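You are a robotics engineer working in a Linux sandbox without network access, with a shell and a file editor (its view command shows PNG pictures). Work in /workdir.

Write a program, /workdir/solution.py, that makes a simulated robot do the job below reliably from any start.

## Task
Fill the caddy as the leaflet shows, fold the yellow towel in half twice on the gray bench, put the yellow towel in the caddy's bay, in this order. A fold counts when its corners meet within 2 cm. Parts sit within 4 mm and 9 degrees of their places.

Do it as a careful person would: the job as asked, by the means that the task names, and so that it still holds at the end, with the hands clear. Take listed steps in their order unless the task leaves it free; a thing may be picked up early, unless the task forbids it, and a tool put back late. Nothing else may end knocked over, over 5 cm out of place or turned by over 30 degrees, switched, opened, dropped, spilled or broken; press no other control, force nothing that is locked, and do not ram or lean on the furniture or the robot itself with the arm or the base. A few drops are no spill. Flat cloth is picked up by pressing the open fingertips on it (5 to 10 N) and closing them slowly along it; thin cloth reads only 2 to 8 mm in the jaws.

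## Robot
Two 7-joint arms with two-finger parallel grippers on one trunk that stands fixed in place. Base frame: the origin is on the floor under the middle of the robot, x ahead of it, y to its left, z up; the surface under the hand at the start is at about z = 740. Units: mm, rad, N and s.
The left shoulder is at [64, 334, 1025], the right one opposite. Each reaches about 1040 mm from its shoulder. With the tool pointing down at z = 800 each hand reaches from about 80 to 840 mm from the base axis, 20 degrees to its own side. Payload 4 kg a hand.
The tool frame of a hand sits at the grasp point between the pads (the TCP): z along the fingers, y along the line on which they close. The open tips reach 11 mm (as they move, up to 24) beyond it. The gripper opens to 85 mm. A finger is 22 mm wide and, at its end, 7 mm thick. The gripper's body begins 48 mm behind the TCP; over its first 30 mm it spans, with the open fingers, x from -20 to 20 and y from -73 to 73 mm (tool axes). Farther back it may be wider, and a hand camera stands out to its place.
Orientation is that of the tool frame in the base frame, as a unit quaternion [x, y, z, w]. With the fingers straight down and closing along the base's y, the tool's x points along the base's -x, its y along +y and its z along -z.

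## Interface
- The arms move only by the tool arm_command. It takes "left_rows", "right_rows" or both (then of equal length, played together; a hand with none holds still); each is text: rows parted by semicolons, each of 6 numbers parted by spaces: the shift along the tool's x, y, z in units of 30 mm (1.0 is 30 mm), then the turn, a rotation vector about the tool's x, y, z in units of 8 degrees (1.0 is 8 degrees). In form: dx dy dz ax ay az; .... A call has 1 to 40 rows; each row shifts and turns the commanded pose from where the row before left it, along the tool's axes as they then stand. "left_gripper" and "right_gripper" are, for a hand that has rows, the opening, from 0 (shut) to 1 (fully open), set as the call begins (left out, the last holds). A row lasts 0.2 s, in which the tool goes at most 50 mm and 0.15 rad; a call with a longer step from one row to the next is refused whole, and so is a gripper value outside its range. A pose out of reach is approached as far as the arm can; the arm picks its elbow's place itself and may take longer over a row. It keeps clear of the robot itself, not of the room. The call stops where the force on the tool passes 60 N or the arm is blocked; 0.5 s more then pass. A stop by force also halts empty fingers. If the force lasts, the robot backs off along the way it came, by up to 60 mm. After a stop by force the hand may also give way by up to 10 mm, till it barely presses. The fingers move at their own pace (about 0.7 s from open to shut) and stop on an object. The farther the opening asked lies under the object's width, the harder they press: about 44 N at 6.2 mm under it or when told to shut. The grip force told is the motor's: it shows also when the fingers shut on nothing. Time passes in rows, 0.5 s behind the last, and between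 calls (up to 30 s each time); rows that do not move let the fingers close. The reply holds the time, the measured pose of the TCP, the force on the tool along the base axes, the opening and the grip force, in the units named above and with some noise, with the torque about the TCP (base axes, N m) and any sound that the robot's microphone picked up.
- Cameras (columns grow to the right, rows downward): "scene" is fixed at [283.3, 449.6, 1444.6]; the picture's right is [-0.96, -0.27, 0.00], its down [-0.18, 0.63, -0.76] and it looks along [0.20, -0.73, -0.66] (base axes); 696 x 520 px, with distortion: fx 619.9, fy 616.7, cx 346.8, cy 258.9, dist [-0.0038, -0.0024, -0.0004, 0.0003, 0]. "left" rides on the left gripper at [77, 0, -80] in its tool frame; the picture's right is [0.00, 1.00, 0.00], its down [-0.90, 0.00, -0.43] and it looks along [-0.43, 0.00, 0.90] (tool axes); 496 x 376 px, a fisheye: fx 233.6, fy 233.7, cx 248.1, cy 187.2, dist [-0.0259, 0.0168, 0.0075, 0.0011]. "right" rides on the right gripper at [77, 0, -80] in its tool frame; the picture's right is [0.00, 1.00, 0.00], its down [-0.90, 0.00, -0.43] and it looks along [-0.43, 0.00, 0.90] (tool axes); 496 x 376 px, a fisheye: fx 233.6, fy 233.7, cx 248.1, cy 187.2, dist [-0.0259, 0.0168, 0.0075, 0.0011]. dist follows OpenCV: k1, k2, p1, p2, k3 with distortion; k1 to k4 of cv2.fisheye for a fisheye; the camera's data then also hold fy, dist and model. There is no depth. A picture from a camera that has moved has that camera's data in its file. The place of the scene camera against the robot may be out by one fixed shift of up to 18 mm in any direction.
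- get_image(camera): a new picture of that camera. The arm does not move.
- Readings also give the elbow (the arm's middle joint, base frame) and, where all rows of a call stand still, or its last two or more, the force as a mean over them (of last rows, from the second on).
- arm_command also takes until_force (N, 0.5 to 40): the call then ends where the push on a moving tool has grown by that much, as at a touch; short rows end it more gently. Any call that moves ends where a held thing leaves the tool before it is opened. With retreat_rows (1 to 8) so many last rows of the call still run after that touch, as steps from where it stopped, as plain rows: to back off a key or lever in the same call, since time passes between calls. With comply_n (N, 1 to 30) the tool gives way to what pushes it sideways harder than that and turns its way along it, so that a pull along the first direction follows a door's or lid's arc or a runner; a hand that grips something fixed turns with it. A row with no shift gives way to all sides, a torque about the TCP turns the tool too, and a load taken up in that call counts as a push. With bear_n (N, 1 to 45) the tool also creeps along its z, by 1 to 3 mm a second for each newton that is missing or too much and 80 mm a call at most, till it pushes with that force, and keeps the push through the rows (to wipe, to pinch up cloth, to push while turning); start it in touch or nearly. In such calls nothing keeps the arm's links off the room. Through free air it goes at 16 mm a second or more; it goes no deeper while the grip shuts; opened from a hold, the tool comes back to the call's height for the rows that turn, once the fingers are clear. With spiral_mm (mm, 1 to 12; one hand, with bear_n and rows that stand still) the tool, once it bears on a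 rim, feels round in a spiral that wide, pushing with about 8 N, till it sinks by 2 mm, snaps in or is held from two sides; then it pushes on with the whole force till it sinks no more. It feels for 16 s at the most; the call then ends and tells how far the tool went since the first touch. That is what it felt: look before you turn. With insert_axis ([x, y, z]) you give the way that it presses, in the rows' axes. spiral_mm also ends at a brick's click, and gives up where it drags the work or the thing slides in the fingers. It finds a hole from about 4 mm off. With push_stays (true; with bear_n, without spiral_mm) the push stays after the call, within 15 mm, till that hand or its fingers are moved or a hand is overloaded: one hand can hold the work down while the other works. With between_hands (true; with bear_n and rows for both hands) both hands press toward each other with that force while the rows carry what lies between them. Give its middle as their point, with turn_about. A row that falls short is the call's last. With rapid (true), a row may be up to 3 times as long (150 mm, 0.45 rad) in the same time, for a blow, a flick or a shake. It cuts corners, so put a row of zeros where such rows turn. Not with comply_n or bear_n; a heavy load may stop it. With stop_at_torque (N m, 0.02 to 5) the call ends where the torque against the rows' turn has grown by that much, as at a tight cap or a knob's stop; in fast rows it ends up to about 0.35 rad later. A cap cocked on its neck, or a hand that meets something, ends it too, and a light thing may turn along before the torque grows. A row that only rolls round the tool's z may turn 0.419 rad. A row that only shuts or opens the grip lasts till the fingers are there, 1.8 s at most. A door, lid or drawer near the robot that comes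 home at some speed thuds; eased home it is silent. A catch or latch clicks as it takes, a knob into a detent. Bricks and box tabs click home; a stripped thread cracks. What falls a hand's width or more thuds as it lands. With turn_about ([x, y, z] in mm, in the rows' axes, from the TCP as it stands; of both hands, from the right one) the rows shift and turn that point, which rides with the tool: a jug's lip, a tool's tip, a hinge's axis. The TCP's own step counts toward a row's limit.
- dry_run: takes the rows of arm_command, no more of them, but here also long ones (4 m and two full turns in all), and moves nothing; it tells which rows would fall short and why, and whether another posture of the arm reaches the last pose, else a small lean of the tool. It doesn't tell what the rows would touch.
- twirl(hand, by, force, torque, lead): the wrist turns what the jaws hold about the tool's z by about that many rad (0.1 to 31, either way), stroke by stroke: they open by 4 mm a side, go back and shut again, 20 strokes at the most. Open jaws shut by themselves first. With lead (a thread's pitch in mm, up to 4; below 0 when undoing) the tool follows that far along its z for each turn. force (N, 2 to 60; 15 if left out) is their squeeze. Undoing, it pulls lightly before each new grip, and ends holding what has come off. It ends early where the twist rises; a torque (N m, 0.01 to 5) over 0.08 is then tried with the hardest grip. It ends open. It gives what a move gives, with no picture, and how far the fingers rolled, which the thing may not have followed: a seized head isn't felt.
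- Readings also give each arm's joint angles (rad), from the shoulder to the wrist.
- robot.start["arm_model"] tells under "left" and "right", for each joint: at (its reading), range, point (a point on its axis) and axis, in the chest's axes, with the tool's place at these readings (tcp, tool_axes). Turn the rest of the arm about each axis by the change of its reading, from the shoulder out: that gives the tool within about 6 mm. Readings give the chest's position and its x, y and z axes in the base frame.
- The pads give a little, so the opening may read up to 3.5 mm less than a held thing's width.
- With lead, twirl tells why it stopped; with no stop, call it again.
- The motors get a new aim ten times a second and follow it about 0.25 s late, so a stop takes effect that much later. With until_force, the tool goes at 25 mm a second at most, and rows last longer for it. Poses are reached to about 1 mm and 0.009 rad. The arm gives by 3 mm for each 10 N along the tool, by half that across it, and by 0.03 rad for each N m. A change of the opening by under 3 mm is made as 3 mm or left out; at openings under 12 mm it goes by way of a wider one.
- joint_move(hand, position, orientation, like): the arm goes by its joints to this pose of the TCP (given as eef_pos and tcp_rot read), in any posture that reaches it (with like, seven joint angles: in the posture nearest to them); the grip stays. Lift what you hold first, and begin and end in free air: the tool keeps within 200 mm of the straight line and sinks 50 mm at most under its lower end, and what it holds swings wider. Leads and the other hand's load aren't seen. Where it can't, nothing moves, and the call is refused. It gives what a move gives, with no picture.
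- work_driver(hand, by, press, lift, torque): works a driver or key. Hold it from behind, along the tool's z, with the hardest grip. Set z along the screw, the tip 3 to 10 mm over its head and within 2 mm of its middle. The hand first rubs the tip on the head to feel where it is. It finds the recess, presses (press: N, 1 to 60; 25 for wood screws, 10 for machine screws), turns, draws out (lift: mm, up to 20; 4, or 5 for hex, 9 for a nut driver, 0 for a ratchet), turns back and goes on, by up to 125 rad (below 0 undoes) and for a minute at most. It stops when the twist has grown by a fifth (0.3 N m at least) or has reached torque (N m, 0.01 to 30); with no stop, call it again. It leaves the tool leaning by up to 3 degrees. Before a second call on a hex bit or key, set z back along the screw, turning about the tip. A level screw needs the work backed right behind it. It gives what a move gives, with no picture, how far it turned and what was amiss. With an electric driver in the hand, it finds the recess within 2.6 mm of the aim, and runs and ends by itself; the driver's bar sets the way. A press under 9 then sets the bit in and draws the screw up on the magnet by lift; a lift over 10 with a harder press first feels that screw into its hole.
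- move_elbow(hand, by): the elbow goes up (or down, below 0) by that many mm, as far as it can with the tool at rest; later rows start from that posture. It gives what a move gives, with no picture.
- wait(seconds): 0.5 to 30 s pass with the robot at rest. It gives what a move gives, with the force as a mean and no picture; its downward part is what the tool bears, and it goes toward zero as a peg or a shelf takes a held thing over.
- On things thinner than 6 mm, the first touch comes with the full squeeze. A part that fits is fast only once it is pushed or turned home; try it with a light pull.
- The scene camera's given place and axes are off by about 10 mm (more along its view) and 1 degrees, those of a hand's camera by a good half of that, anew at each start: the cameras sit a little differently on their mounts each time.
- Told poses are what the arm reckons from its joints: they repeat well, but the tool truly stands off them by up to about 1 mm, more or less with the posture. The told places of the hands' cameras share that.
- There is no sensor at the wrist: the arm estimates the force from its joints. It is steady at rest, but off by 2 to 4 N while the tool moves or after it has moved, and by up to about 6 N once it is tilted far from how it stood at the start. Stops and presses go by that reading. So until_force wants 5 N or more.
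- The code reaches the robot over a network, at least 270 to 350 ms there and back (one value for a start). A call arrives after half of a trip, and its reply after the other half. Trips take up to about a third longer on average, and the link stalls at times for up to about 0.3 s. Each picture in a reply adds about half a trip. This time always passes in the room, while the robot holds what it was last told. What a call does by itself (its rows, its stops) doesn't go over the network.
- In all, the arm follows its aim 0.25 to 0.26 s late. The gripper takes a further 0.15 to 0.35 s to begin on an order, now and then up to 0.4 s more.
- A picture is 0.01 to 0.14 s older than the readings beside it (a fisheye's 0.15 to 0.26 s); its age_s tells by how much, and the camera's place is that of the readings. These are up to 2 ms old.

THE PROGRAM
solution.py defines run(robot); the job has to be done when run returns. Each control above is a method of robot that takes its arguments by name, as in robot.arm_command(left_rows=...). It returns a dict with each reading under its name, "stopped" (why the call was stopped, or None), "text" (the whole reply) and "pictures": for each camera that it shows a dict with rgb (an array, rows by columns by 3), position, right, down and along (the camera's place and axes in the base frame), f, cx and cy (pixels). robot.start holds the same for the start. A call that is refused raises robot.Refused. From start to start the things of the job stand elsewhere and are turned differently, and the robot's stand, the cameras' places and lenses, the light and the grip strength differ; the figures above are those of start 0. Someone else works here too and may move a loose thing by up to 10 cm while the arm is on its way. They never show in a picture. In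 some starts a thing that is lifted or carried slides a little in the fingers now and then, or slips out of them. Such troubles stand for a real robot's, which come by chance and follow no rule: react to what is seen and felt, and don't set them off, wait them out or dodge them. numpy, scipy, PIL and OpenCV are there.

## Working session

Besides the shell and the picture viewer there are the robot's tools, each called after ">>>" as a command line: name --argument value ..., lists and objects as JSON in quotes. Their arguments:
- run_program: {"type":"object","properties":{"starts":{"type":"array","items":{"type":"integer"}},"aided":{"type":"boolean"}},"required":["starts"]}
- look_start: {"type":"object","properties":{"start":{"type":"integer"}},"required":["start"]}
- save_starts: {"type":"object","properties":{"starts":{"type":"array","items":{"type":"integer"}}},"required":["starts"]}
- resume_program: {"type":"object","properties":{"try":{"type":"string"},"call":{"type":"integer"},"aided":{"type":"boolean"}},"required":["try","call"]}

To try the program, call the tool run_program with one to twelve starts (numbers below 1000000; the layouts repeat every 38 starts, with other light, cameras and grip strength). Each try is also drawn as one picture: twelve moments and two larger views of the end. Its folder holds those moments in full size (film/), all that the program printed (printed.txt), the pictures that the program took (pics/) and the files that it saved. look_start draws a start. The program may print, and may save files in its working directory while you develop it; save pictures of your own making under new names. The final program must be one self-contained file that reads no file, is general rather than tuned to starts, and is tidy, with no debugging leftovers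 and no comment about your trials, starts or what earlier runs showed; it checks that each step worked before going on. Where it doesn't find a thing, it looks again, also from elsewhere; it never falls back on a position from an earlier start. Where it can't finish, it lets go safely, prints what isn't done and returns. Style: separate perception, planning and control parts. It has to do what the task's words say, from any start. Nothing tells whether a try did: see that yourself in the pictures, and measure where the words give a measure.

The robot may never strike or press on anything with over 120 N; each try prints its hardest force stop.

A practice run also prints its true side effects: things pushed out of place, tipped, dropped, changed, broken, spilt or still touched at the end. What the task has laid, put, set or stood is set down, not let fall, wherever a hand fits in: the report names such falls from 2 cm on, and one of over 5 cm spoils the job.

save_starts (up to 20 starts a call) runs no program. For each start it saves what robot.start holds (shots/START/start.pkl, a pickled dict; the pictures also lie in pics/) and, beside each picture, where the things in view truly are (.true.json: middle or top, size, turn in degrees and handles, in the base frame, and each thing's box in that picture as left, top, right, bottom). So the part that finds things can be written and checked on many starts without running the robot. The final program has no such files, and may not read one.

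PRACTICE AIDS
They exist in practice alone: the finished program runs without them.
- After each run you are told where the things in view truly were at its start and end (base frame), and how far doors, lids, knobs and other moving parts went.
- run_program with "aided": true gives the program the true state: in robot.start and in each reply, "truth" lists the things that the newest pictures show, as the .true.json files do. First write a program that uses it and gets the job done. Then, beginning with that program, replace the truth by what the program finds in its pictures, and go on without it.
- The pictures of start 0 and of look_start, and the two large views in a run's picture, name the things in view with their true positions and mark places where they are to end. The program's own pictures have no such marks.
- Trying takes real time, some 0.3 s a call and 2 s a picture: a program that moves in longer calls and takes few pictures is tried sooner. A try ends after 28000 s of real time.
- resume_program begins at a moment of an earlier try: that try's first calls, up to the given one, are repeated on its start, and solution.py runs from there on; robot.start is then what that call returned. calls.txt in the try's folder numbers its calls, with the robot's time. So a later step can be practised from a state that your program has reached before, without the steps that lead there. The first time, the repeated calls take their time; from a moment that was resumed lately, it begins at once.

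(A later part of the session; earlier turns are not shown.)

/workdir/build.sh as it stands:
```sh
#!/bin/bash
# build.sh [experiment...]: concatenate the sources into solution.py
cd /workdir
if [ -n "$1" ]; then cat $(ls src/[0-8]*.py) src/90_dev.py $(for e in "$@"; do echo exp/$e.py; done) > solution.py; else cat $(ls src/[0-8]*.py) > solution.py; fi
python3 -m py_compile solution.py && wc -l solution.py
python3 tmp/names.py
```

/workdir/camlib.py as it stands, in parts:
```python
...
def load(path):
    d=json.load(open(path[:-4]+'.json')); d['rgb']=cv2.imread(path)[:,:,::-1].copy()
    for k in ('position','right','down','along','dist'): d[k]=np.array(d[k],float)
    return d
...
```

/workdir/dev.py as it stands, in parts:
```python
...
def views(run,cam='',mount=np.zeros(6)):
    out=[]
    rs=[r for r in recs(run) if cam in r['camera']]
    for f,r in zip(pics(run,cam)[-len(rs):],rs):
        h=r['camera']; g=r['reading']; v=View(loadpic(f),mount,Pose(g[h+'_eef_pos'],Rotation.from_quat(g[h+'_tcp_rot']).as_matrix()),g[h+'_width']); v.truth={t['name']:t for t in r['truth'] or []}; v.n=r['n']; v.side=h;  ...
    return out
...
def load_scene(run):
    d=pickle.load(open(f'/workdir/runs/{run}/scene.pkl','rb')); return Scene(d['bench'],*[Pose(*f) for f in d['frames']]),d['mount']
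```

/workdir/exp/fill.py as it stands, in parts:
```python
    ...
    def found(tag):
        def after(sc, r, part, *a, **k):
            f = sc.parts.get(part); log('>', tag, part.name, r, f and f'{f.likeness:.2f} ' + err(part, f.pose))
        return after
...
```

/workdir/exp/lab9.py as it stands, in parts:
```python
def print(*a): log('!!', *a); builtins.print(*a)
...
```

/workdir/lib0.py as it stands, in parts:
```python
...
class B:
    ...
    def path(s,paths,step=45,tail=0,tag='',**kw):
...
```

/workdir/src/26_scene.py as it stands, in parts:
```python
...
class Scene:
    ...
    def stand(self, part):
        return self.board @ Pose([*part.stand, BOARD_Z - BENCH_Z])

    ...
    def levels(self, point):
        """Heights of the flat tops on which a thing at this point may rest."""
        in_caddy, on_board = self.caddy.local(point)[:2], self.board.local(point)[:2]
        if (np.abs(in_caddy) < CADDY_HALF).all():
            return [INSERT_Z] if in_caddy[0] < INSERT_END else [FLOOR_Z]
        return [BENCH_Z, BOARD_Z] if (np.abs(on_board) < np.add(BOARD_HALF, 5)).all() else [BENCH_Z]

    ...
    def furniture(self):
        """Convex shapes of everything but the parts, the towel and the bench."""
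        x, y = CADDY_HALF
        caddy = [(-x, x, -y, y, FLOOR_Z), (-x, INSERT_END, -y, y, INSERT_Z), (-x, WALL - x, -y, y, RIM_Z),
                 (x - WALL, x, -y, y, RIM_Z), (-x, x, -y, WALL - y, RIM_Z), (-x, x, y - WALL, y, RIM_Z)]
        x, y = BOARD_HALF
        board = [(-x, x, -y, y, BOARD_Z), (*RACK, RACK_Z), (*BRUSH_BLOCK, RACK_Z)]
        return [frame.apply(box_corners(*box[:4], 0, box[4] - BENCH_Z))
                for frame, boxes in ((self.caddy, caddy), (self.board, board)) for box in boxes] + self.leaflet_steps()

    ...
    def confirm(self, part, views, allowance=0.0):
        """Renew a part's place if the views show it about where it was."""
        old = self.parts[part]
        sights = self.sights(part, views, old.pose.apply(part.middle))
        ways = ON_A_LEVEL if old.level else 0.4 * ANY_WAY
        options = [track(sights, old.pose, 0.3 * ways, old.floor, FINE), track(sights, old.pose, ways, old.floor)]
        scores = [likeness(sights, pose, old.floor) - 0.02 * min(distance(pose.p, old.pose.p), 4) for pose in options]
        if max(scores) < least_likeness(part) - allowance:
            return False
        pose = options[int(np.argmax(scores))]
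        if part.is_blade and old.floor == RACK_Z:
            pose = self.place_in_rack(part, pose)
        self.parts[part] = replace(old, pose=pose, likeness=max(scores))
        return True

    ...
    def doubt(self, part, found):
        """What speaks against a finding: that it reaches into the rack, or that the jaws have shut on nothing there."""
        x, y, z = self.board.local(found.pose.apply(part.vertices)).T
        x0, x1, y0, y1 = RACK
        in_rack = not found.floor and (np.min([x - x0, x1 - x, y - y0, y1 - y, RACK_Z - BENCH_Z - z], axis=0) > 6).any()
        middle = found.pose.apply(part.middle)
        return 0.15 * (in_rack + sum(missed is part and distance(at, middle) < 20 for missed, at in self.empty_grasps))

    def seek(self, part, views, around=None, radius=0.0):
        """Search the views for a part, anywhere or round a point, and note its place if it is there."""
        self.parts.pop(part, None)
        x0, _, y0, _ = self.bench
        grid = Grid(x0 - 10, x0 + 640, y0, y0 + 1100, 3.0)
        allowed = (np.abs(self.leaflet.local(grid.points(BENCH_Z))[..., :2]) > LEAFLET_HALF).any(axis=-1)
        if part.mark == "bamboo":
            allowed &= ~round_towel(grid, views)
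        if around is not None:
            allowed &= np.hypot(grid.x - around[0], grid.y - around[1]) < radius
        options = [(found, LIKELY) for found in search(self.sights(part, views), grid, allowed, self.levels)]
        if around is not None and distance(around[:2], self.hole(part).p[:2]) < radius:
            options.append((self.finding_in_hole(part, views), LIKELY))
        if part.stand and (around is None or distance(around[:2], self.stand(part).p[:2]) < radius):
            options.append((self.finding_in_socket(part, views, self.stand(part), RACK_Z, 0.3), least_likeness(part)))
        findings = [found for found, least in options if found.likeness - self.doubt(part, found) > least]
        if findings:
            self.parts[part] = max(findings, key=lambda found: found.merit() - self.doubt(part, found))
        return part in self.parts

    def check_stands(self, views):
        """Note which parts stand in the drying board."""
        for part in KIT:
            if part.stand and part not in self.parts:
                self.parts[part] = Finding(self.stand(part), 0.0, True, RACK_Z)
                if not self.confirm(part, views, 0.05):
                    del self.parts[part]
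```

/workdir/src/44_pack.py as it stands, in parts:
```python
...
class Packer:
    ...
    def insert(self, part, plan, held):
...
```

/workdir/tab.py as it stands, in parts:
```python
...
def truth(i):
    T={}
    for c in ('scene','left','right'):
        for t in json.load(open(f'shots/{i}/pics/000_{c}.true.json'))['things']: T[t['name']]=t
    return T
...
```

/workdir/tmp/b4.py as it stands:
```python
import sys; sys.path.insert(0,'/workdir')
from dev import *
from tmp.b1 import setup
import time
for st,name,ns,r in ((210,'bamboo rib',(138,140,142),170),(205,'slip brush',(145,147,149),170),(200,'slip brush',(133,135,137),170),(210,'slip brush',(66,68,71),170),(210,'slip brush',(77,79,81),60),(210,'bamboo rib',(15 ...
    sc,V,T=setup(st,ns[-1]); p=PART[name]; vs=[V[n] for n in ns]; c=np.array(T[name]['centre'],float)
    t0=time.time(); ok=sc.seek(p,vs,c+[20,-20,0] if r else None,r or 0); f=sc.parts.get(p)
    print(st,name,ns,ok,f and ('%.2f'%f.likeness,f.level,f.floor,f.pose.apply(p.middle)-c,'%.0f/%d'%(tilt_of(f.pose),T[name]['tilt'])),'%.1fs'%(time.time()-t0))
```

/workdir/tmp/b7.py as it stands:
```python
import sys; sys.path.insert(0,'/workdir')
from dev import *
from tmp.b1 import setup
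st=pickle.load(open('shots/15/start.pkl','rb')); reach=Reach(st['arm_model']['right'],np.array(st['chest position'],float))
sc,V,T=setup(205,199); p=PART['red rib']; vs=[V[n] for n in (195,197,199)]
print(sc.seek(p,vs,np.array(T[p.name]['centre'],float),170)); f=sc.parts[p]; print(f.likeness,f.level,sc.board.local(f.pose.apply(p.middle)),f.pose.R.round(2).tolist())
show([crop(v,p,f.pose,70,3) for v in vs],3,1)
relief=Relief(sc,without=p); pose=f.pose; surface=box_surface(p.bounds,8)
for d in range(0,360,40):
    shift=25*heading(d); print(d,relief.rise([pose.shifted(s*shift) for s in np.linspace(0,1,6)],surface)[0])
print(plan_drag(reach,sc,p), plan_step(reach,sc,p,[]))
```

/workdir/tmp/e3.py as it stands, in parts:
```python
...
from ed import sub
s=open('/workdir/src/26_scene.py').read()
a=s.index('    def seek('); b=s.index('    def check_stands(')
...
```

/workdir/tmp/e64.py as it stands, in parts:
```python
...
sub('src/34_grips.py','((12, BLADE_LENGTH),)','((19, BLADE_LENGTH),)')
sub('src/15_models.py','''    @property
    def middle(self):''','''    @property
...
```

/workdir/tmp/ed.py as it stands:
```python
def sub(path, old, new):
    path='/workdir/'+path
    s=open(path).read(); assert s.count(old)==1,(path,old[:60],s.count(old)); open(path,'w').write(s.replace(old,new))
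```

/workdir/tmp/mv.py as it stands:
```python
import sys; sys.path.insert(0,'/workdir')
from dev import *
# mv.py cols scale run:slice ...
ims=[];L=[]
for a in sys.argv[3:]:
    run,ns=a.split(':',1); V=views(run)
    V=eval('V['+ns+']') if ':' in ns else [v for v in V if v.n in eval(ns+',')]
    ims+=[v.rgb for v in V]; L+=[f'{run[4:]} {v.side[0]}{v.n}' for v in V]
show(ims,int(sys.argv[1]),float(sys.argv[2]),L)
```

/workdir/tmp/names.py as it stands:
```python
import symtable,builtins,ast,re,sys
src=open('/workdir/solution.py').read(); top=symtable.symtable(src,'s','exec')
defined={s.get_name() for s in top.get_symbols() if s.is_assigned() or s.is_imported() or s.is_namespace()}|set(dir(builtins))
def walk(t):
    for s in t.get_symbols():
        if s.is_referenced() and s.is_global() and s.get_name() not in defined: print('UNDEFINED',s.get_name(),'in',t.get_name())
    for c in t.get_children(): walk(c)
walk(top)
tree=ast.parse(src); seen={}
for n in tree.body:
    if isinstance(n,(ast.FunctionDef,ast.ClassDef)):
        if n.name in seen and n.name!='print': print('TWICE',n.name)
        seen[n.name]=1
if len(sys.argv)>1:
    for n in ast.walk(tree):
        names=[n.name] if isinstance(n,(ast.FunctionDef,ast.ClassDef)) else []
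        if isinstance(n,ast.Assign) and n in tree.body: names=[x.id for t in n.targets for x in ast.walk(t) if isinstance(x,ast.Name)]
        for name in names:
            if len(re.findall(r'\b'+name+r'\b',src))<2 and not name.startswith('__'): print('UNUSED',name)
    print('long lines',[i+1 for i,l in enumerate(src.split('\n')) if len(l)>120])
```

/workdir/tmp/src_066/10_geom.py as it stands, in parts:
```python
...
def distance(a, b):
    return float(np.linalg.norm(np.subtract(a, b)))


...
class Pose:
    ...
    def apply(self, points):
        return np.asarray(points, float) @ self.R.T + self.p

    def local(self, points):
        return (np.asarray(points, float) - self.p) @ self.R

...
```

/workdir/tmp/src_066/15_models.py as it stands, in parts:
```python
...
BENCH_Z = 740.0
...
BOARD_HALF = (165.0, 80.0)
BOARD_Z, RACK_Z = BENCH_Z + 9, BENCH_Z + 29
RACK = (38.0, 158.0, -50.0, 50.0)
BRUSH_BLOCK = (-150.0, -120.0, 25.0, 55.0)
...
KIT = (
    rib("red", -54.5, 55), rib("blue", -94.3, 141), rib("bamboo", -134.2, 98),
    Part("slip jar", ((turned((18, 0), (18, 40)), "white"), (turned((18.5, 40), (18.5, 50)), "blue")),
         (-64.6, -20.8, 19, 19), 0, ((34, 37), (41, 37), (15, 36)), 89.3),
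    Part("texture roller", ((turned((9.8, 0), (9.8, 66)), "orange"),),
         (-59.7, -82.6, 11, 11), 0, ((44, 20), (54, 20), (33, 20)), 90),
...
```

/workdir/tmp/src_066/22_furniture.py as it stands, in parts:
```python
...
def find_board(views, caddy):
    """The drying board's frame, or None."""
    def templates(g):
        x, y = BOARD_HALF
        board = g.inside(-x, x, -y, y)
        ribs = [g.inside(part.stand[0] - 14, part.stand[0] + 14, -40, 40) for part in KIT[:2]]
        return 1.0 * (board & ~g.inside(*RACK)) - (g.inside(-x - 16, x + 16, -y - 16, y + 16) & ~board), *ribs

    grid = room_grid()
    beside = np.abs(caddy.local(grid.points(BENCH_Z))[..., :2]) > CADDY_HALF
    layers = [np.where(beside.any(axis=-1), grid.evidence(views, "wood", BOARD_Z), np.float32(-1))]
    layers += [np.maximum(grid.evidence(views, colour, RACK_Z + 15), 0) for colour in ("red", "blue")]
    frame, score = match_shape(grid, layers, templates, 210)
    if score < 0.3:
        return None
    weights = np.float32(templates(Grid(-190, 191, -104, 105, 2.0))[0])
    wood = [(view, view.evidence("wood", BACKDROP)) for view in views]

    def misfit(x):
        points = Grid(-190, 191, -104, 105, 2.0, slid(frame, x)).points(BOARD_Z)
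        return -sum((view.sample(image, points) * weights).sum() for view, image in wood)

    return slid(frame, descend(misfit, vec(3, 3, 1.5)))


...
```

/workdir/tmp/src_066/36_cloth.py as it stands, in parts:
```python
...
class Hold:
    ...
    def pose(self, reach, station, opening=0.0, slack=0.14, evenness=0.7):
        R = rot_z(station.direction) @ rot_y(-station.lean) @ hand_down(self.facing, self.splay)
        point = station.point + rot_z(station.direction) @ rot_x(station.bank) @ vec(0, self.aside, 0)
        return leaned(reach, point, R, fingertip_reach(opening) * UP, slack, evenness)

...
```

View /workdir/tmp/m.png

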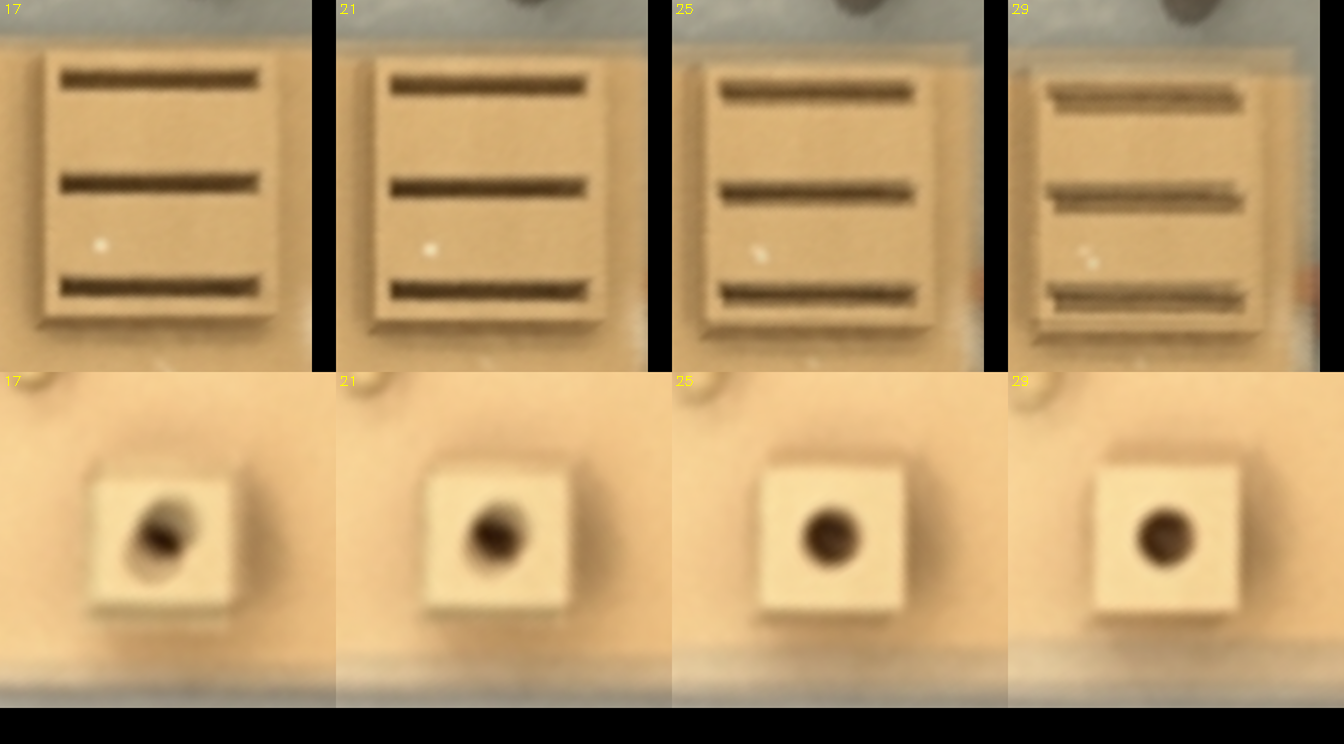

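```bash
cd /workdir; cat > tmp/e4.py <<'E'
import sys,re; sys.path.insert(0,'/workdir/tmp')
from ed import sub
sub('src/15_models.py','BOARD_Z, RACK_Z = BENCH_Z + 9, BENCH_Z + 29','BOARD_Z, RACK_Z, STAND_Z = BENCH_Z + 9, BENCH_Z + 21, BENCH_Z + 29')
sub('src/22_furniture.py','RACK_Z + 15','STAND_Z + 15')
sub('src/26_scene.py','(*BRUSH_BLOCK, RACK_Z)','(*BRUSH_BLOCK, STAND_Z)')
sub('src/26_scene.py','old.floor == RACK_Z','old.floor == STAND_Z')
sub('src/26_scene.py','self.stand(part), RACK_Z, 0.3','self.stand(part), STAND_Z, 0.3')
sub('src/26_scene.py','0.0, True, RACK_Z)','0.0, True, STAND_Z)')
sub('src/26_scene.py','''        return [BENCH_Z, BOARD_Z] if''','''        if RACK[0] < on_board[0] < RACK[1] and RACK[2] < on_board[1] < RACK[3]:
            return [RACK_Z]
        return [BENCH_Z, BOARD_Z] if''')
sub('src/26_scene.py','''        x, y, z = self.board.local(found.pose.apply(part.vertices)).T
        x0, x1, y0, y1 = RACK
        in_rack = not found.floor and (np.min([x - x0, x1 - x, y - y0, y1 - y, RACK_Z - BENCH_Z - z], axis=0) > 6).any()
''','''        x, y, z = self.board.local(found.pose.apply(part.vertices)).T
        depths = np.min([x - RACK[0], RACK[1] - x, y - RACK[2], RACK[3] - y, RACK_Z - BENCH_Z - z], axis=0)
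        in_rack = not found.floor and depths.max() > 6
''')
E
python3 tmp/e4.py; sed -i 's/^print(plan_drag.*/w=plan_drag(reach,sc,p); print(w and [x.p for x in w]); t=plan_step(reach,sc,p,[]); print(t and (t.cost,t.target.p,tilt_of(t.target)))/; /^for d in/,+1d' tmp/b7.py; python3 tmp/b7.py; python3 tmp/b4.py
```

```text
True
0.7551225070330249 True [52.3 44.9 24. ] [[0.0, -0.3, 0.95], [0.0, 0.95, 0.3], [-1.0, 0.0, 0.0]]
[array([ 547.6, -535.5,  791.1]), array([ 509.3, -567.7,  791.1])]
(np.float64(6.941922203144409), array([ 392.8, -752. ,  743. ]), 90.0)
210 bamboo rib (138, 140, 142) True ('0.58', True, 0.0, array([-0.2, -0.3, -1.5]), '90/90') 3.3s
205 slip brush (145, 147, 149) True ('0.52', True, 0.0, array([-2.2, -0.7, -0.4]), '90/90') 4.7s
200 slip brush (133, 135, 137) True ('0.45', False, 769.0, array([ 1. , -1.6, -0.1]), '4/4') 5.6s
210 slip brush (66, 68, 71) True ('0.45', False, 769.0, array([-0.5, -0.3,  0. ]), '1/0') 4.5s
210 slip brush (77, 79, 81) True ('0.43', False, 769.0, array([-0.4, -0.1,  0. ]), '0/0') 6.4s
210 bamboo rib (159, 161, 163, 165, 167) True ('0.65', False, 0.0, array([-0. , -0.2,  2.4]), '90/90') 2.9s
205 slip brush (151, 153, 155) True ('0.46', True, 0.0, array([-1.5,  4.5, -0.4]), '90/90') 3.8s
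210 slip brush (74, 84, 93) True ('0.48', False, 769.0, array([-0.1,  0. ,  0. ]), '0/0') 3.3s
200 slip brush (139, 141, 149, 157, 165) True ('0.47', False, 769.0, array([ 0.8, -2.1, -0.1]), '4/4') 4.4s
200 bamboo rib (86, 88, 90) True ('0.55', True, 0.0, array([ 0.7, -0.5,  0. ]), '90/90') 3.0s
```

```bash
cd /workdir; python3 - <<'E'
import sys; sys.path.insert(0,'/workdir/tmp')
from ed import sub
sub('src/26_scene.py','return [RACK_Z]','return [BOARD_Z, RACK_Z]')
E
grep -n "PLAN round" runs/066_start200/log.txt; python3 tmp/mv.py 3 1.0 066_start200:249,254,261,277,281,288; python3 - <<'E'
import sys; sys.path.insert(0,'/workdir')
from dev import *
for v in views('066_start200','right'):
    if v.n in (249,254,261,264,277,281,288,290) and 'round stamp' in v.truth: t=v.truth['round stamp']; print(v.n,t['centre'],t['tilt'],t.get('foot_top_z'),v.tool.p,v.tool.R[:,2].round(2).tolist())
E
```

```text
300:>> PLAN round stamp 0.9 [ 451.8 -607.6  792.2] 12/-0 -> [ 470.4 -195.9  798.2] 75/-0 42
314:>> PLAN round stamp 0.9 [ 421.1 -648.6  792.2] 12/0 -> [ 470.4 -195.9  798.2] 75/0 42
341:>> PLAN round stamp 5.1 [ 461.  -371.1  766.8] -90/-42 -> [ 580.6 -711.1  785.8] -120/55 42
377:>> PLAN round stamp 2.9 [ 593.5 -753.7  766.9] -55/3 -> [ 505.6 -648.3  766.9] 30/3 48
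249 [460.0, -348.0, 752.0] 96 [732.0, 772.0] [ 459.  -371.   766.8] [0.0, 0.67, -0.75]
254 [572.0, -725.0, 809.0] 1 [783.0, 836.0] [ 581.  -710.7  830.6] [-0.41, -0.71, -0.57]
261 [603.0, -765.0, 752.0] 96 [736.0, 768.0] [ 581.6 -710.3  880.8] [-0.39, -0.67, -0.63]
264 [603.0, -765.0, 752.0] 96 [736.0, 768.0] [ 503.6 -665.5  880.8] [-0.39, -0.68, -0.63]
277 [603.0, -765.0, 752.0] 96 [736.0, 768.0] [ 593.6 -753.   766.6] [0.03, -0.05, -1.0]
281 [520.0, -640.0, 798.0] 96 [781.0, 814.0] [ 506.5 -648.4  812.3] [0.05, 0.03, -1.0]
288 [524.0, -641.0, 761.0] 96 [741.0, 781.0] [ 505.6 -648.4  858.3] [0.05, 0.03, -1.0]
290 [524.0, -641.0, 761.0] 96 [741.0, 781.0] [ 460.4 -570.4  858. ] [0.05, 0.03, -1.0]
```

View /workdir/tmp/m.png

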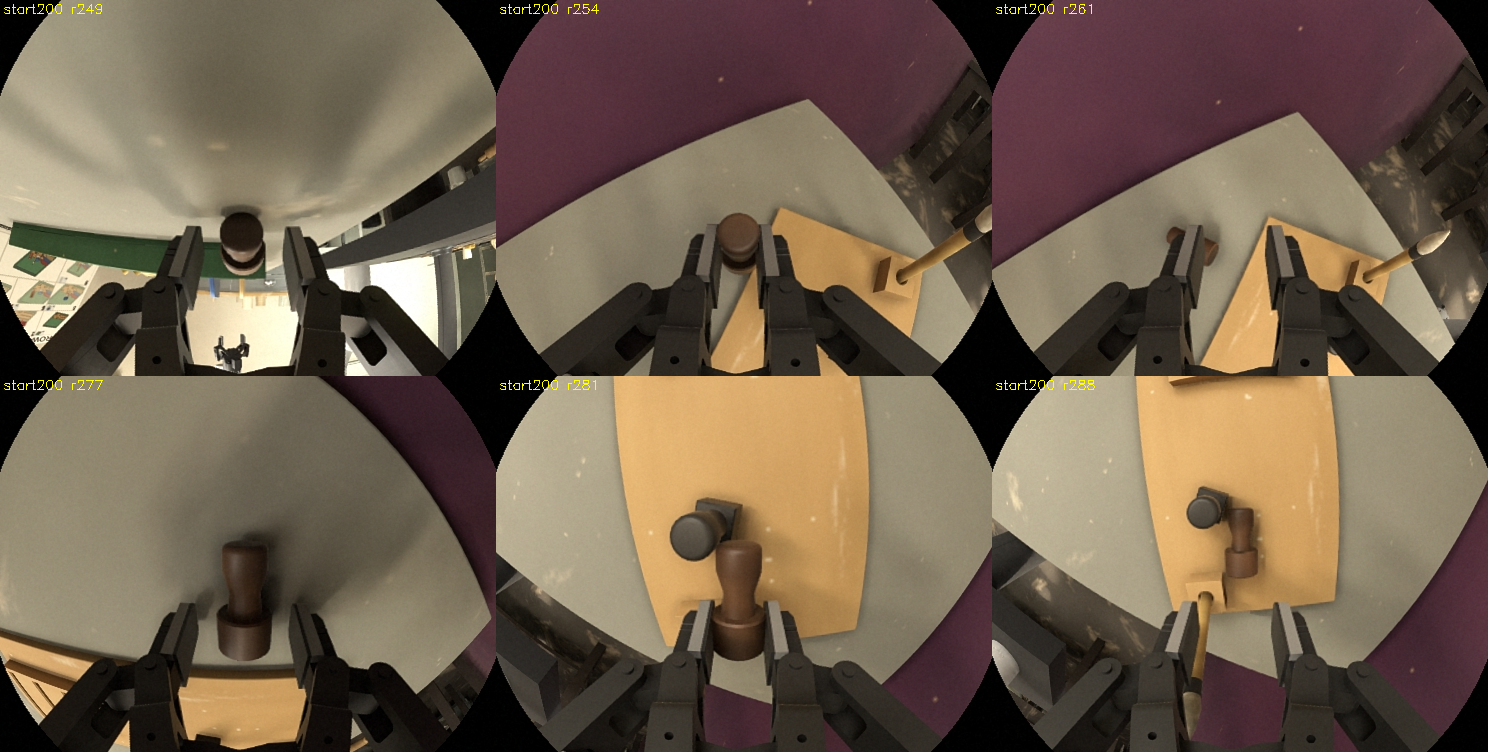

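```bash
cd /workdir; python3 - <<'E'
import sys; sys.path.insert(0,'/workdir')
from dev import *
last={}
for v in views('066_start200','right'):
    for k in ('drying board','green caddy','square stamp'):
        t=v.truth.get(k)
        if t and (k not in last or distance(np.array(t['centre']),last[k])>3): print(v.n,k,t['centre'],t['yaw']); last[k]=np.array(t['centre'])
E
cat runs/066_start200/printed.txt | tail -20; sed -n 247,262p runs/066_start200/log.txt | cut -c1-200
```

```text
3 green caddy [598.0, -179.0, 755.0] -90.0
3 square stamp [543.0, -453.0, 775.0] -13.0
5 drying board [609.0, -465.0, 754.0] -87.0
217 drying board [601.0, -585.0, 754.0] -56.0
217 square stamp [537.0, -607.0, 775.0] 18.0
221 drying board [601.0, -592.0, 754.0] -54.0
221 square stamp [539.0, -616.0, 775.0] 20.0
281 square stamp [537.0, -612.0, 776.0] 20.0
288 square stamp [537.0, -606.0, 775.0] 12.0
red rib: dropped on purpose
blue rib: dropped on purpose
bamboo rib: dropped on purpose
slip brush: it is not where it was
FAILED the slip brush was not found
slip jar: dropped on purpose
round stamp: it is not where it was
round stamp: dropped on purpose
round stamp: it is not as it was set down
round stamp: it is not as it was set down
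enough
>> PLAN slip jar 0.5 [ 665.  -538.2  794.9] 41/0 -> [ 534.3 -200.   791.9] 90/0 59
  #180 arm_c t431.2 r850 r[ 665.1 -538.6  864.6] F[-1.3 -0.3 -1.1] w58.9/0 q[ 0.   0.9 -0.   1.2  1. ] {'right_gripper': 0.69} 
#181 img right
> confirm slip jar True 0.72 err[ 1.3 -1.3  0. ] tilt 0.0/0
  #182 arm_c t433.1 r854 r[ 665.6 -537.8  848.9] F[ 0.4 -0.3 -1.1] w58.9/0 q[-0.   1.   0.   1.2  1.1]  
  #183 arm_c t436.4 r858 r[ 665.6 -538.   794.4] F[-1.6 -0.9  0.5] w58.9/0 q[-0.   1.   0.   1.1  1.1] {'until_force': 12} 
#184 img right
> confirm slip jar True 0.59 err[ 2.3 -0.6  0. ] tilt 0.0/0
> confirm slip jar True 0.65 err[ 1.6 -1.2  0. ] tilt 0.0/0
  #185 arm_c t439.2 r863 r[ 665.6 -538.3  794.8] F[-1.1 -0.5  0.7] w36.3/41 q[-0.   1.   0.   1.1  1.1] {'right_gripper': 0.0} 
  #186 arm_c t440.7 r867 r[ 664.9 -537.9  819.8] F[-0.1 -1.2 -3. ] w36.3/41 q[-0.   1.   0.   1.2  1.1]  
  #187 arm_c t443.0 r871 r[ 615.6 -411.2  882.5] F[-2.  0.  0.] w36.3/42 q[-0.1  1.3  0.1  1.1  1.2]  
  #188 arm_c t444.4 r874 r[ 615.7 -411.3  882.4] F[-1.8  0.2  0.6] w44.9/0 q[-0.1  1.3  0.1  1.1  1.2] {'right_gripper': 0.52} 
  #189 arm_c t446.4 r876 r[ 615.6 -411.3  882.4] F[-2.   0.1  0.7] w0.0/33 q[-0.1  1.3  0.1  1.1  1.2] {'right_gripper': 0.0} 
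#190 img right
!! DROP slip jar 6/14 t446.4 caddy [  15.6 -231.6   34. ] board [ 6.7 55.4 34. ] tilt 0
```

```bash
cd /workdir; sed -n 296,316p runs/066_start200/log.txt | cut -c1-200; python3 tmp/mv.py 3 0.9 066_start200:213,215,217,221,223,225; python3 - <<'E'
import sys; sys.path.insert(0,'/workdir')
from dev import *
for v in views('066_start200','right'):
    if 195<v.n<232: print(v.n,[(k,v.truth[k]['centre'],v.truth[k]['yaw']) for k in ('drying board','round stamp','slip brush') if k in v.truth])
E
```

```text
#215 img right
> inhole slip jar 0.72 err[ 0.5 -0.   0. ] tilt 1.1/0
> confirm_in_hole slip jar True 0.72 err[ 0.5 -0.   0. ] tilt 1.1/0
!! SEATED slip jar 488.2
>> PLAN round stamp 0.9 [ 451.8 -607.6  792.2] 12/-0 -> [ 470.4 -195.9  798.2] 75/-0 42
  #216 arm_c t492.8 r969 r[ 452.4 -607.5  866.3] F[-0.3  5.5  7.3] w41.6/0 q[ 0.2  1.7 -0.1  0.9  0.9] {'right_gripper': 0.49} 
#217 img right
> confirm round stamp False 0.71 err[27.8 35.4  0. ] tilt 0.0/0
!! round stamp: it is not where it was
  #218 arm_c t496.1 r978 r[ 452.1 -608.   867.2] F[0.3 0.4 0.7] w58.0/0 q[ 0.2  1.7 -0.1  0.9  0.9] {'right_gripper': 0.68} 
  #219 arm_c t497.4 r980 r[ 451.6 -607.7  882.8] F[ 0.1  1.4 -2.9] w58.0/0 q[ 0.2  1.6 -0.1  0.9  0.9]  
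  #220 arm_c t503.3 r990 r[ 405.2 -587.4  979.3] F[-0.3 -1.   0.5] w58.0/0 q[ 1.1  1.7 -0.4  1.2 -1.8]  
#221 img right
  #222 arm_c t508.0 r999 r[ 474.6 -646.4  979.2] F[-0.4  1.3 -0.2] w58.0/0 q[ 0.5  1.3 -0.3  1.3 -0.2]  
#223 img right
  #224 arm_c t512.7 r1009 r[ 458.2 -557.   979. ] F[-0.3 -0.6  0.3] w58.0/0 q[ 0.1  1.6 -0.   1.2  1.3]  
#225 img right
> seek round stamp True 0.62 err[ 0.1 -1.6  0. ] tilt 0.0/0
>> PLAN round stamp 0.9 [ 421.1 -648.6  792.2] 12/0 -> [ 470.4 -195.9  798.2] 75/0 42
  #226 arm_c t516.9 r1019 r[ 421.4 -648.6  861.3] F[-0.9 -1.1 -0.8] w42.1/0 q[ 0.2  1.7 -0.2  0.9  1.1] {'right_gripper': 0.49} 
#227 img right
196 [('drying board', [609.0, -465.0, 754.0], -87.0), ('round stamp', [452.0, -606.0, 766.0], -83.0), ('slip brush', [474.0, -427.0, 819.0], -87.0)]
198 [('drying board', [609.0, -465.0, 754.0], -87.0), ('round stamp', [452.0, -606.0, 766.0], -83.0), ('slip brush', [474.0, -427.0, 819.0], -87.0)]
200 [('drying board', [609.0, -465.0, 754.0], -87.0), ('round stamp', [452.0, -606.0, 766.0], -83.0), ('slip brush', [474.0, -427.0, 819.0], -87.0)]
203 [('drying board', [609.0, -465.0, 754.0], -87.0), ('round stamp', [452.0, -606.0, 766.0], -83.0), ('slip brush', [474.0, -427.0, 819.0], -87.0)]
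207 [('drying board', [609.0, -465.0, 754.0], -87.0), ('round stamp', [452.0, -606.0, 766.0], -83.0), ('slip brush', [474.0, -427.0, 819.0], -87.0)]
213 [('drying board', [609.0, -465.0, 754.0], -87.0), ('round stamp', [452.0, -606.0, 766.0], -83.0), ('slip brush', [474.0, -427.0, 819.0], -87.0)]
215 [('drying board', [609.0, -465.0, 754.0], -87.0), ('round stamp', [452.0, -606.0, 766.0], -83.0), ('slip brush', [474.0, -427.0, 819.0], -87.0)]
217 [('drying board', [601.0, -585.0, 754.0], -56.0), ('round stamp', [424.0, -643.0, 766.0], 127.0), ('slip brush', [466.0, -638.0, 819.0], -45.0)]
221 [('drying board', [601.0, -592.0, 754.0], -54.0), ('round stamp', [421.0, -647.0, 766.0], 118.0), ('slip brush', [469.0, -647.0, 819.0], -41.0)]
223 [('drying board', [601.0, -592.0, 754.0], -54.0), ('round stamp', [421.0, -647.0, 766.0], 118.0), ('slip brush', [469.0, -647.0, 819.0], -41.0)]
225 [('drying board', [601.0, -592.0, 754.0], -54.0), ('round stamp', [421.0, -647.0, 766.0], 118.0), ('slip brush', [469.0, -647.0, 819.0], -41.0)]
227 [('drying board', [601.0, -592.0, 754.0], -54.0), ('round stamp', [421.0, -647.0, 766.0], 118.0), ('slip brush', [469.0, -647.0, 819.0], -41.0)]
230 [('drying board', [601.0, -592.0, 754.0], -54.0), ('round stamp', [421.0, -647.0, 766.0], 118.0), ('slip brush', [469.0, -647.0, 819.0], -41.0)]
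```

View /workdir/tmp/m.png

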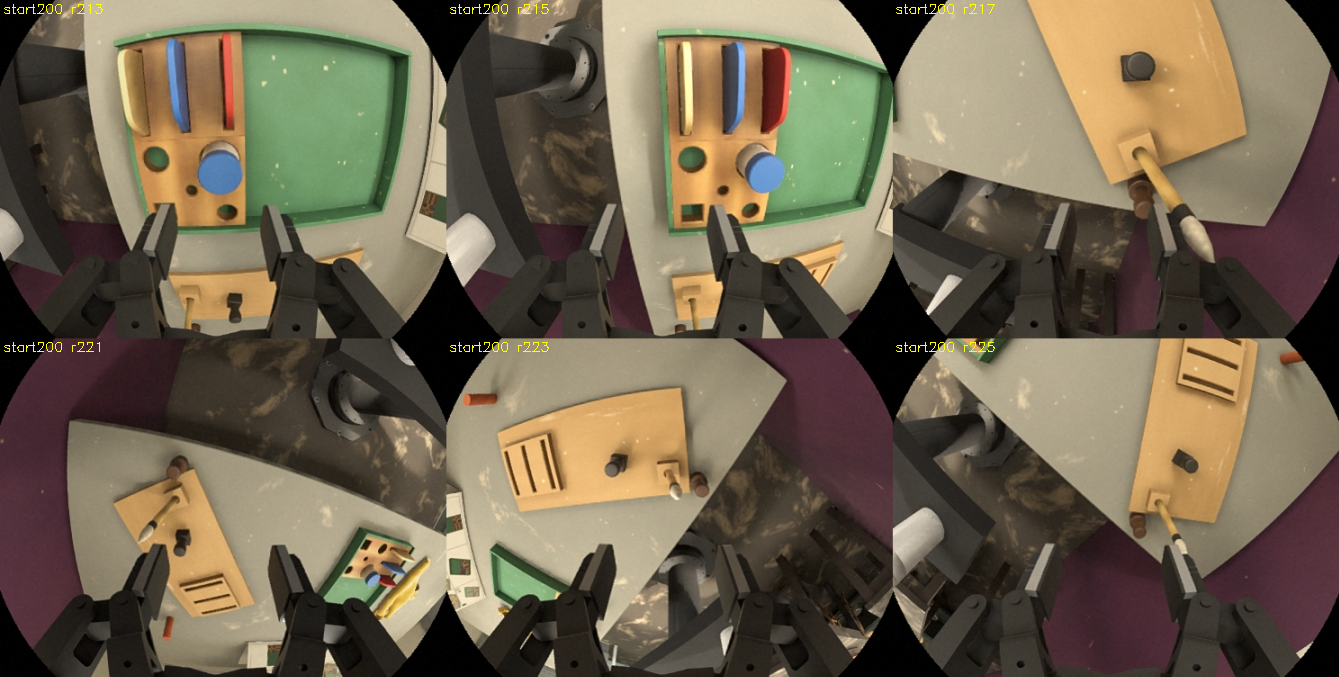

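```bash
cd /workdir; python3 - <<'E'
import glob,pickle,numpy as np
n=0
for f in sorted(glob.glob('runs/*/rec.pkl')):
    try: R=pickle.load(open(f,'rb'))
    except Exception: continue
    first={}; out={}
    if len(R)<25: continue
    n+=1
    for r in R:
        for t in r['truth'] or []:
            if t['name'] in ('drying board','green caddy') or 'leaflet' in t['name']:
                c=np.array(t.get('centre',t.get('top')),float); first.setdefault(t['name'],c)
                if np.linalg.norm(c-first[t['name']])>12: out.setdefault(t['name'],(r['n'],(c-first[t['name']]).round().tolist()))
    if out: print(f,out)
print(n)
E
grep -l "not where it was" runs/*/printed.txt | wc -l; grep -h "not where it was" runs/*/printed.txt | sort | uniq -c
```

```text
runs/063_start76/rec.pkl {'green caddy': (320, [6.0, -15.0, 0.0])}
runs/066_start200/rec.pkl {'drying board': (217, [-8.0, -120.0, 0.0])}
64
7
      3 bamboo rib: it is not where it was
      1 red rib: the caddy is not where it was
      3 round stamp: it is not where it was
      2 slip brush: it is not where it was
      1 square stamp: it is not where it was
      1 texture roller: it is not where it was
```

```bash
cd /workdir; ./build.sh; python3 tmp/names.py x; cat src/50_job.py; awk 'length>120' solution.py | head
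```

```text
2977 solution.py
long lines []
# ============================================================================
# The job
# ============================================================================

def run(robot):
    rig = Rig(robot)
    undone = ["filling the caddy", "folding the towel and laying it in the bay"]
    try:
        scene, views = survey(rig)
        folder = Folder(rig, scene)
        folder.clear_caddy()
        find_parts(rig.right, scene, views)
        Packer(rig.right, scene).fill()
        undone.pop(0)
        folder.fold_and_stow()
        undone.pop(0)
    except (Trouble, robot.Refused) as trouble:
        print(f"Not done: {' and '.join(undone)} ({trouble}).")
    withdraw(rig)
    if not undone:
        print("Done: the caddy is filled and the folded towel lies in its bay.")


def withdraw(rig):
    """Leave both hands empty and clear of everything."""
    for arm in (rig.left, rig.right):
        try:
            if arm.holds():
                arm.move(arm.pose.at_height(BENCH_Z), until_force=8)
                arm.set_opening(min(arm.width + 16, FULL_OPENING))
            rise_and_park(arm)
        except (Trouble, rig.robot.Refused) as trouble:
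            print(f"The {arm.side} arm is not parked: {trouble}.")
```

```bash
cd /workdir; cat > tmp/b9.py <<'E'
import sys; sys.path.insert(0,'/workdir')
from dev import *
for st in (200,210):
    run=f'066_start{st}'; sc,m=load_scene(run); V=views(run,'right',m)[:4]; T={}
    for v in V: T.update(v.truth)
    sc.check_stands(V)
    for p in KIT:
        if p not in sc.parts: sc.seek(p,V)
        f=sc.parts[p]; print(st,p.name,'%.2f'%f.likeness,f.pose.apply(p.middle)-T[p.name]['centre'])
E
python3 tmp/b9.py; cp -r src tmp/src_067
```

```text
200 red rib 0.52 [ 1.3 -1.8  0.2]
200 blue rib 0.60 [-0.1 -2.2  0.2]
200 bamboo rib 0.51 [-0.1 -2.1  0.2]
200 slip jar 0.67 [ 1.  -1.2  0. ]
200 texture roller 0.68 [ 0.9 -1.8  0. ]
200 round stamp 0.71 [-0.2 -1.6  0. ]
200 square stamp 0.55 [ 0.8 -1.2  0. ]
200 slip brush 0.49 [ 0.8 -1.5  0. ]
210 red rib 0.69 [-0.5  0.4  0.2]
210 blue rib 0.77 [-0.1  0.1  0.2]
210 bamboo rib 0.43 [-0.1  0.1  0.2]
210 slip jar 0.72 [-0.3  0.6  0. ]
210 texture roller 0.68 [ 0.3  0.5 -0.2]
210 round stamp 0.66 [-0.2  0.1  0. ]
210 square stamp 0.77 [-0.6  0.3  0. ]
210 slip brush 0.47 [0.1 0.6 0. ]
```

>>> run_program --starts '[1003,1004,1005,1006]'

```text
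start 1003: the program ran to its end; ended at 876 s after 395 calls; force stops 0; side effects: none; picture: runs/067_start1003/film.png
truly, at the start (base frame, mm): green caddy middle [515.0, -376.0, 755.0], turned -90.0 degrees; bamboo rib middle [593.0, -580.0, 776.0], turned -90.0 degrees; blue rib middle [636.0, -580.0, 776.0], turned -90.0 degrees; red rib middle [550.0, -580.0, 776.0], turned -90.0 degrees; slip jar middle [717.0, -674.0, 765.0], turned -125.0 degrees; texture roller middle [434.0, -741.0, 773.0], turned 40.0 degrees; round stamp middle [382.0, -703.0, 766.0], turned 124.0 degrees; square stamp middle [422.0, -594.0, 775.0], turned -155.0 degrees; slip brush middle [360.0, -540.0, 819.0], turned -90.0 degrees; yellow towel middle [511.0, -98.0, 760.0], its own corners [[464.0, -92.0, 741.0], [461.0, -9.0, 765.0], [579.0, -89.0, 741.0], [511.0, -201.0, 742.0]], 26% lying open; gray bench top [685.0, -270.0, 740.0], turned -90.0 degrees; caddy's bay top [570.0, -376.0, 746.0], turned -90.0 degrees; drying board middle [495.0, -580.0, 754.0], turned -90.0 degrees; throwing kit leaflet middle [836.0, -299.0, 873.0], turned -89.0 degrees
truly, at the end (base frame, mm): green caddy middle [515.0, -376.0, 755.0], turned -90.0 degrees; bamboo rib middle [380.0, -324.0, 773.0], turned -90.0 degrees; blue rib middle [421.0, -324.0, 773.0], turned -90.0 degrees; red rib middle [461.0, -325.0, 773.0], turned -90.0 degrees; slip jar middle [451.0, -397.0, 771.0], turned -34.0 degrees; texture roller middle [456.0, -459.0, 779.0], turned 74.0 degrees; round stamp middle [387.0, -392.0, 772.0], turned 149.0 degrees; square stamp middle [386.0, -455.0, 772.0], turned -91.0 degrees; slip brush middle [419.0, -428.0, 816.0], turned -80.0 degrees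; yellow towel middle [577.0, -376.0, 751.0], its own corners [[651.0, -306.0, 750.0], [653.0, -313.0, 750.0], [660.0, -324.0, 747.0], [645.0, -303.0, 749.0]], 26% lying open; gray bench top [685.0, -270.0, 740.0], turned -90.0 degrees; caddy's bay top [570.0, -376.0, 746.0], turned -90.0 degrees; drying board middle [494.0, -580.0, 754.0], turned -90.0 degrees
Done: the caddy is filled and the folded towel lies in its bay.

start 1004: the program ran to its end; ended at 1603 s after 699 calls; force stops 0; side effects: none; picture: runs/067_start1004/film.png
truly, at the start (base frame, mm): green caddy middle [627.0, -218.0, 755.0], turned -83.0 degrees; bamboo rib middle [698.0, -466.0, 776.0], turned -90.0 degrees; blue rib middle [741.0, -466.0, 776.0], turned -90.0 degrees; red rib middle [655.0, -466.0, 776.0], turned -90.0 degrees; slip jar middle [850.0, -591.0, 765.0], turned -60.0 degrees; texture roller middle [546.0, -535.0, 782.0], turned -48.0 degrees; round stamp middle [444.0, -508.0, 775.0], turned 81.0 degrees; square stamp middle [666.0, -398.0, 775.0], turned -87.0 degrees; slip brush middle [465.0, -426.0, 819.0], turned -90.0 degrees; yellow towel middle [647.0, 61.0, 759.0], its own corners [[602.0, 64.0, 741.0], [585.0, 146.0, 762.0], [693.0, 65.0, 741.0], [668.0, -32.0, 741.0]], 25% lying open; gray bench top [785.0, -170.0, 740.0], turned -90.0 degrees; caddy's bay top [682.0, -211.0, 746.0], turned -83.0 degrees; drying board middle [600.0, -466.0, 754.0], turned -90.0 degrees
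truly, at the end (base frame, mm): green caddy middle [627.0, -217.0, 755.0], turned -83.0 degrees; bamboo rib middle [488.0, -182.0, 773.0], turned -83.0 degrees; blue rib middle [527.0, -177.0, 773.0], turned -83.0 degrees; red rib middle [567.0, -174.0, 773.0], turned -83.0 degrees; slip jar middle [566.0, -246.0, 771.0], turned 41.0 degrees; texture roller middle [577.0, -307.0, 779.0], turned -32.0 degrees; round stamp middle [502.0, -250.0, 772.0], turned 143.0 degrees; square stamp middle [509.0, -312.0, 772.0], turned -83.0 degrees; slip brush middle [538.0, -281.0, 816.0], turned -69.0 degrees; yellow towel middle [687.0, -210.0, 751.0], its own corners [[753.0, -137.0, 751.0], [747.0, -131.0, 750.0], [746.0, -127.0, 748.0], [744.0, -126.0, 747.0]], 26% lying open; gray bench top [785.0, -170.0, 740.0], turned -90.0 degrees; caddy's bay top [682.0, -211.0, 746.0], turned -83.0 degrees; drying board middle [600.0, -466.0, 754.0], turned -90.0 degrees
towel: the hands did not get it to its place: stopped in row 7 (right hand): the held thing left the tool; the commanded pose is now the measured one
towel: its lowest corner could not be caught
Done: the caddy is filled and the folded towel lies in its bay.

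start 1005: the program ran to its end; ended at 822 s after 388 calls; force stops 0; side effects: none; picture: runs/067_start1005/film.png
truly, at the start (base frame, mm): green caddy middle [594.0, -255.0, 755.0], turned -92.0 degrees; bamboo rib middle [632.0, -517.0, 776.0], turned -90.0 degrees; blue rib middle [675.0, -517.0, 776.0], turned -90.0 degrees; red rib middle [589.0, -517.0, 776.0], turned -90.0 degrees; slip jar middle [741.0, -578.0, 765.0], turned 21.0 degrees; texture roller middle [374.0, -559.0, 782.0], turned -161.0 degrees; round stamp middle [576.0, -743.0, 766.0], turned 37.0 degrees; square stamp middle [615.0, -661.0, 766.0], turned -137.0 degrees; slip brush middle [399.0, -477.0, 819.0], turned -90.0 degrees; yellow towel middle [558.0, -28.0, 759.0], its own corners [[520.0, -29.0, 741.0], [464.0, 7.0, 768.0], [645.0, 0.0, 741.0], [623.0, -87.0, 741.0]], 22% lying open; gray bench top [735.0, -220.0, 740.0], turned -90.0 degrees; caddy's bay top [649.0, -257.0, 746.0], turned -92.0 degrees; drying board middle [534.0, -517.0, 754.0], turned -90.0 degrees
truly, at the end (base frame, mm): green caddy middle [594.0, -255.0, 755.0], turned -91.0 degrees; bamboo rib middle [461.0, -199.0, 773.0], turned -92.0 degrees; blue rib middle [501.0, -201.0, 773.0], turned -92.0 degrees; red rib middle [541.0, -204.0, 773.0], turned -92.0 degrees; slip jar middle [529.0, -274.0, 771.0], turned -63.0 degrees; texture roller middle [532.0, -336.0, 779.0], turned -131.0 degrees; round stamp middle [464.0, -268.0, 772.0], turned 112.0 degrees; square stamp middle [464.0, -331.0, 772.0], turned -92.0 degrees; slip brush middle [497.0, -305.0, 816.0], turned -70.0 degrees; yellow towel middle [655.0, -251.0, 751.0], its own corners [[732.0, -182.0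, 750.0], [729.0, -182.0, 749.0], [728.0, -187.0, 747.0], [732.0, -190.0, 760.0]], 25% lying open; gray bench top [735.0, -220.0, 740.0], turned -90.0 degrees; caddy's bay top [649.0, -257.0, 746.0], turned -91.0 degrees; drying board middle [534.0, -517.0, 754.0], turned -90.0 degrees
slip jar: it does not stand in its hole
Done: the caddy is filled and the folded towel lies in its bay.

start 1006: the program ran to its end; ended at 780 s after 354 calls; force stops 0; side effects: none; picture: runs/067_start1006/film.png
truly, at the start (base frame, mm): green caddy middle [623.0, -326.0, 755.0], turned -99.0 degrees; bamboo rib middle [649.0, -584.0, 776.0], turned -94.0 degrees; blue rib middle [692.0, -587.0, 776.0], turned -94.0 degrees; red rib middle [606.0, -582.0, 776.0], turned -94.0 degrees; slip jar middle [422.0, -718.0, 765.0], turned -177.0 degrees; texture roller middle [568.0, -633.0, 782.0], turned -119.0 degrees; round stamp middle [617.0, -722.0, 752.0], turned -91.0 degrees; square stamp middle [538.0, -546.0, 775.0], turned 61.0 degrees; slip brush middle [419.0, -529.0, 819.0], turned -94.0 degrees; yellow towel middle [584.0, -125.0, 759.0], its own corners [[549.0, -172.0, 741.0], [487.0, -104.0, 762.0], [653.0, -59.0, 741.0], [688.0, -171.0, 741.0]], 25% lying open; gray bench top [735.0, -270.0, 740.0], turned -90.0 degrees; caddy's bay top [677.0, -335.0, 746.0], turned -99.0 degrees; drying board middle [551.0, -578.0, 754.0], turned -94.0 degrees
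truly, at the end (base frame, mm): green caddy middle [623.0, -326.0, 755.0], turned -99.0 degrees; bamboo rib middle [498.0, -255.0, 773.0], turned -99.0 degrees; blue rib middle [538.0, -261.0, 773.0], turned -99.0 degrees; red rib middle [576.0, -267.0, 773.0], turned -99.0 degrees; slip jar middle [555.0, -337.0, 771.0], turned -107.0 degrees; texture roller middle [550.0, -398.0, 779.0], turned -99.0 degrees; round stamp middle [493.0, -322.0, 772.0], turned -128.0 degrees; square stamp middle [483.0, -385.0, 772.0], turned 81.0 degrees; slip brush middle [519.0, -363.0, 816.0], turned -60.0 degrees; yellow towel middle [679.0, -335.0, 750.0], its own corners [[753.0, -269.0, 749.0], [753.0, -268.0, 747.0], [755.0, -271.0, 759.0], [751.0, -264.0, 756.0]], 26% lying open; gray bench top [735.0, -270.0, 740.0], turned -90.0 degrees; caddy's bay top [677.0, -335.0, 746.0], turned -99.0 degrees; drying board middle [551.0, -578.0, 754.0], turned -94.0 degrees
Done: the caddy is filled and the folded towel lies in its bay.
```

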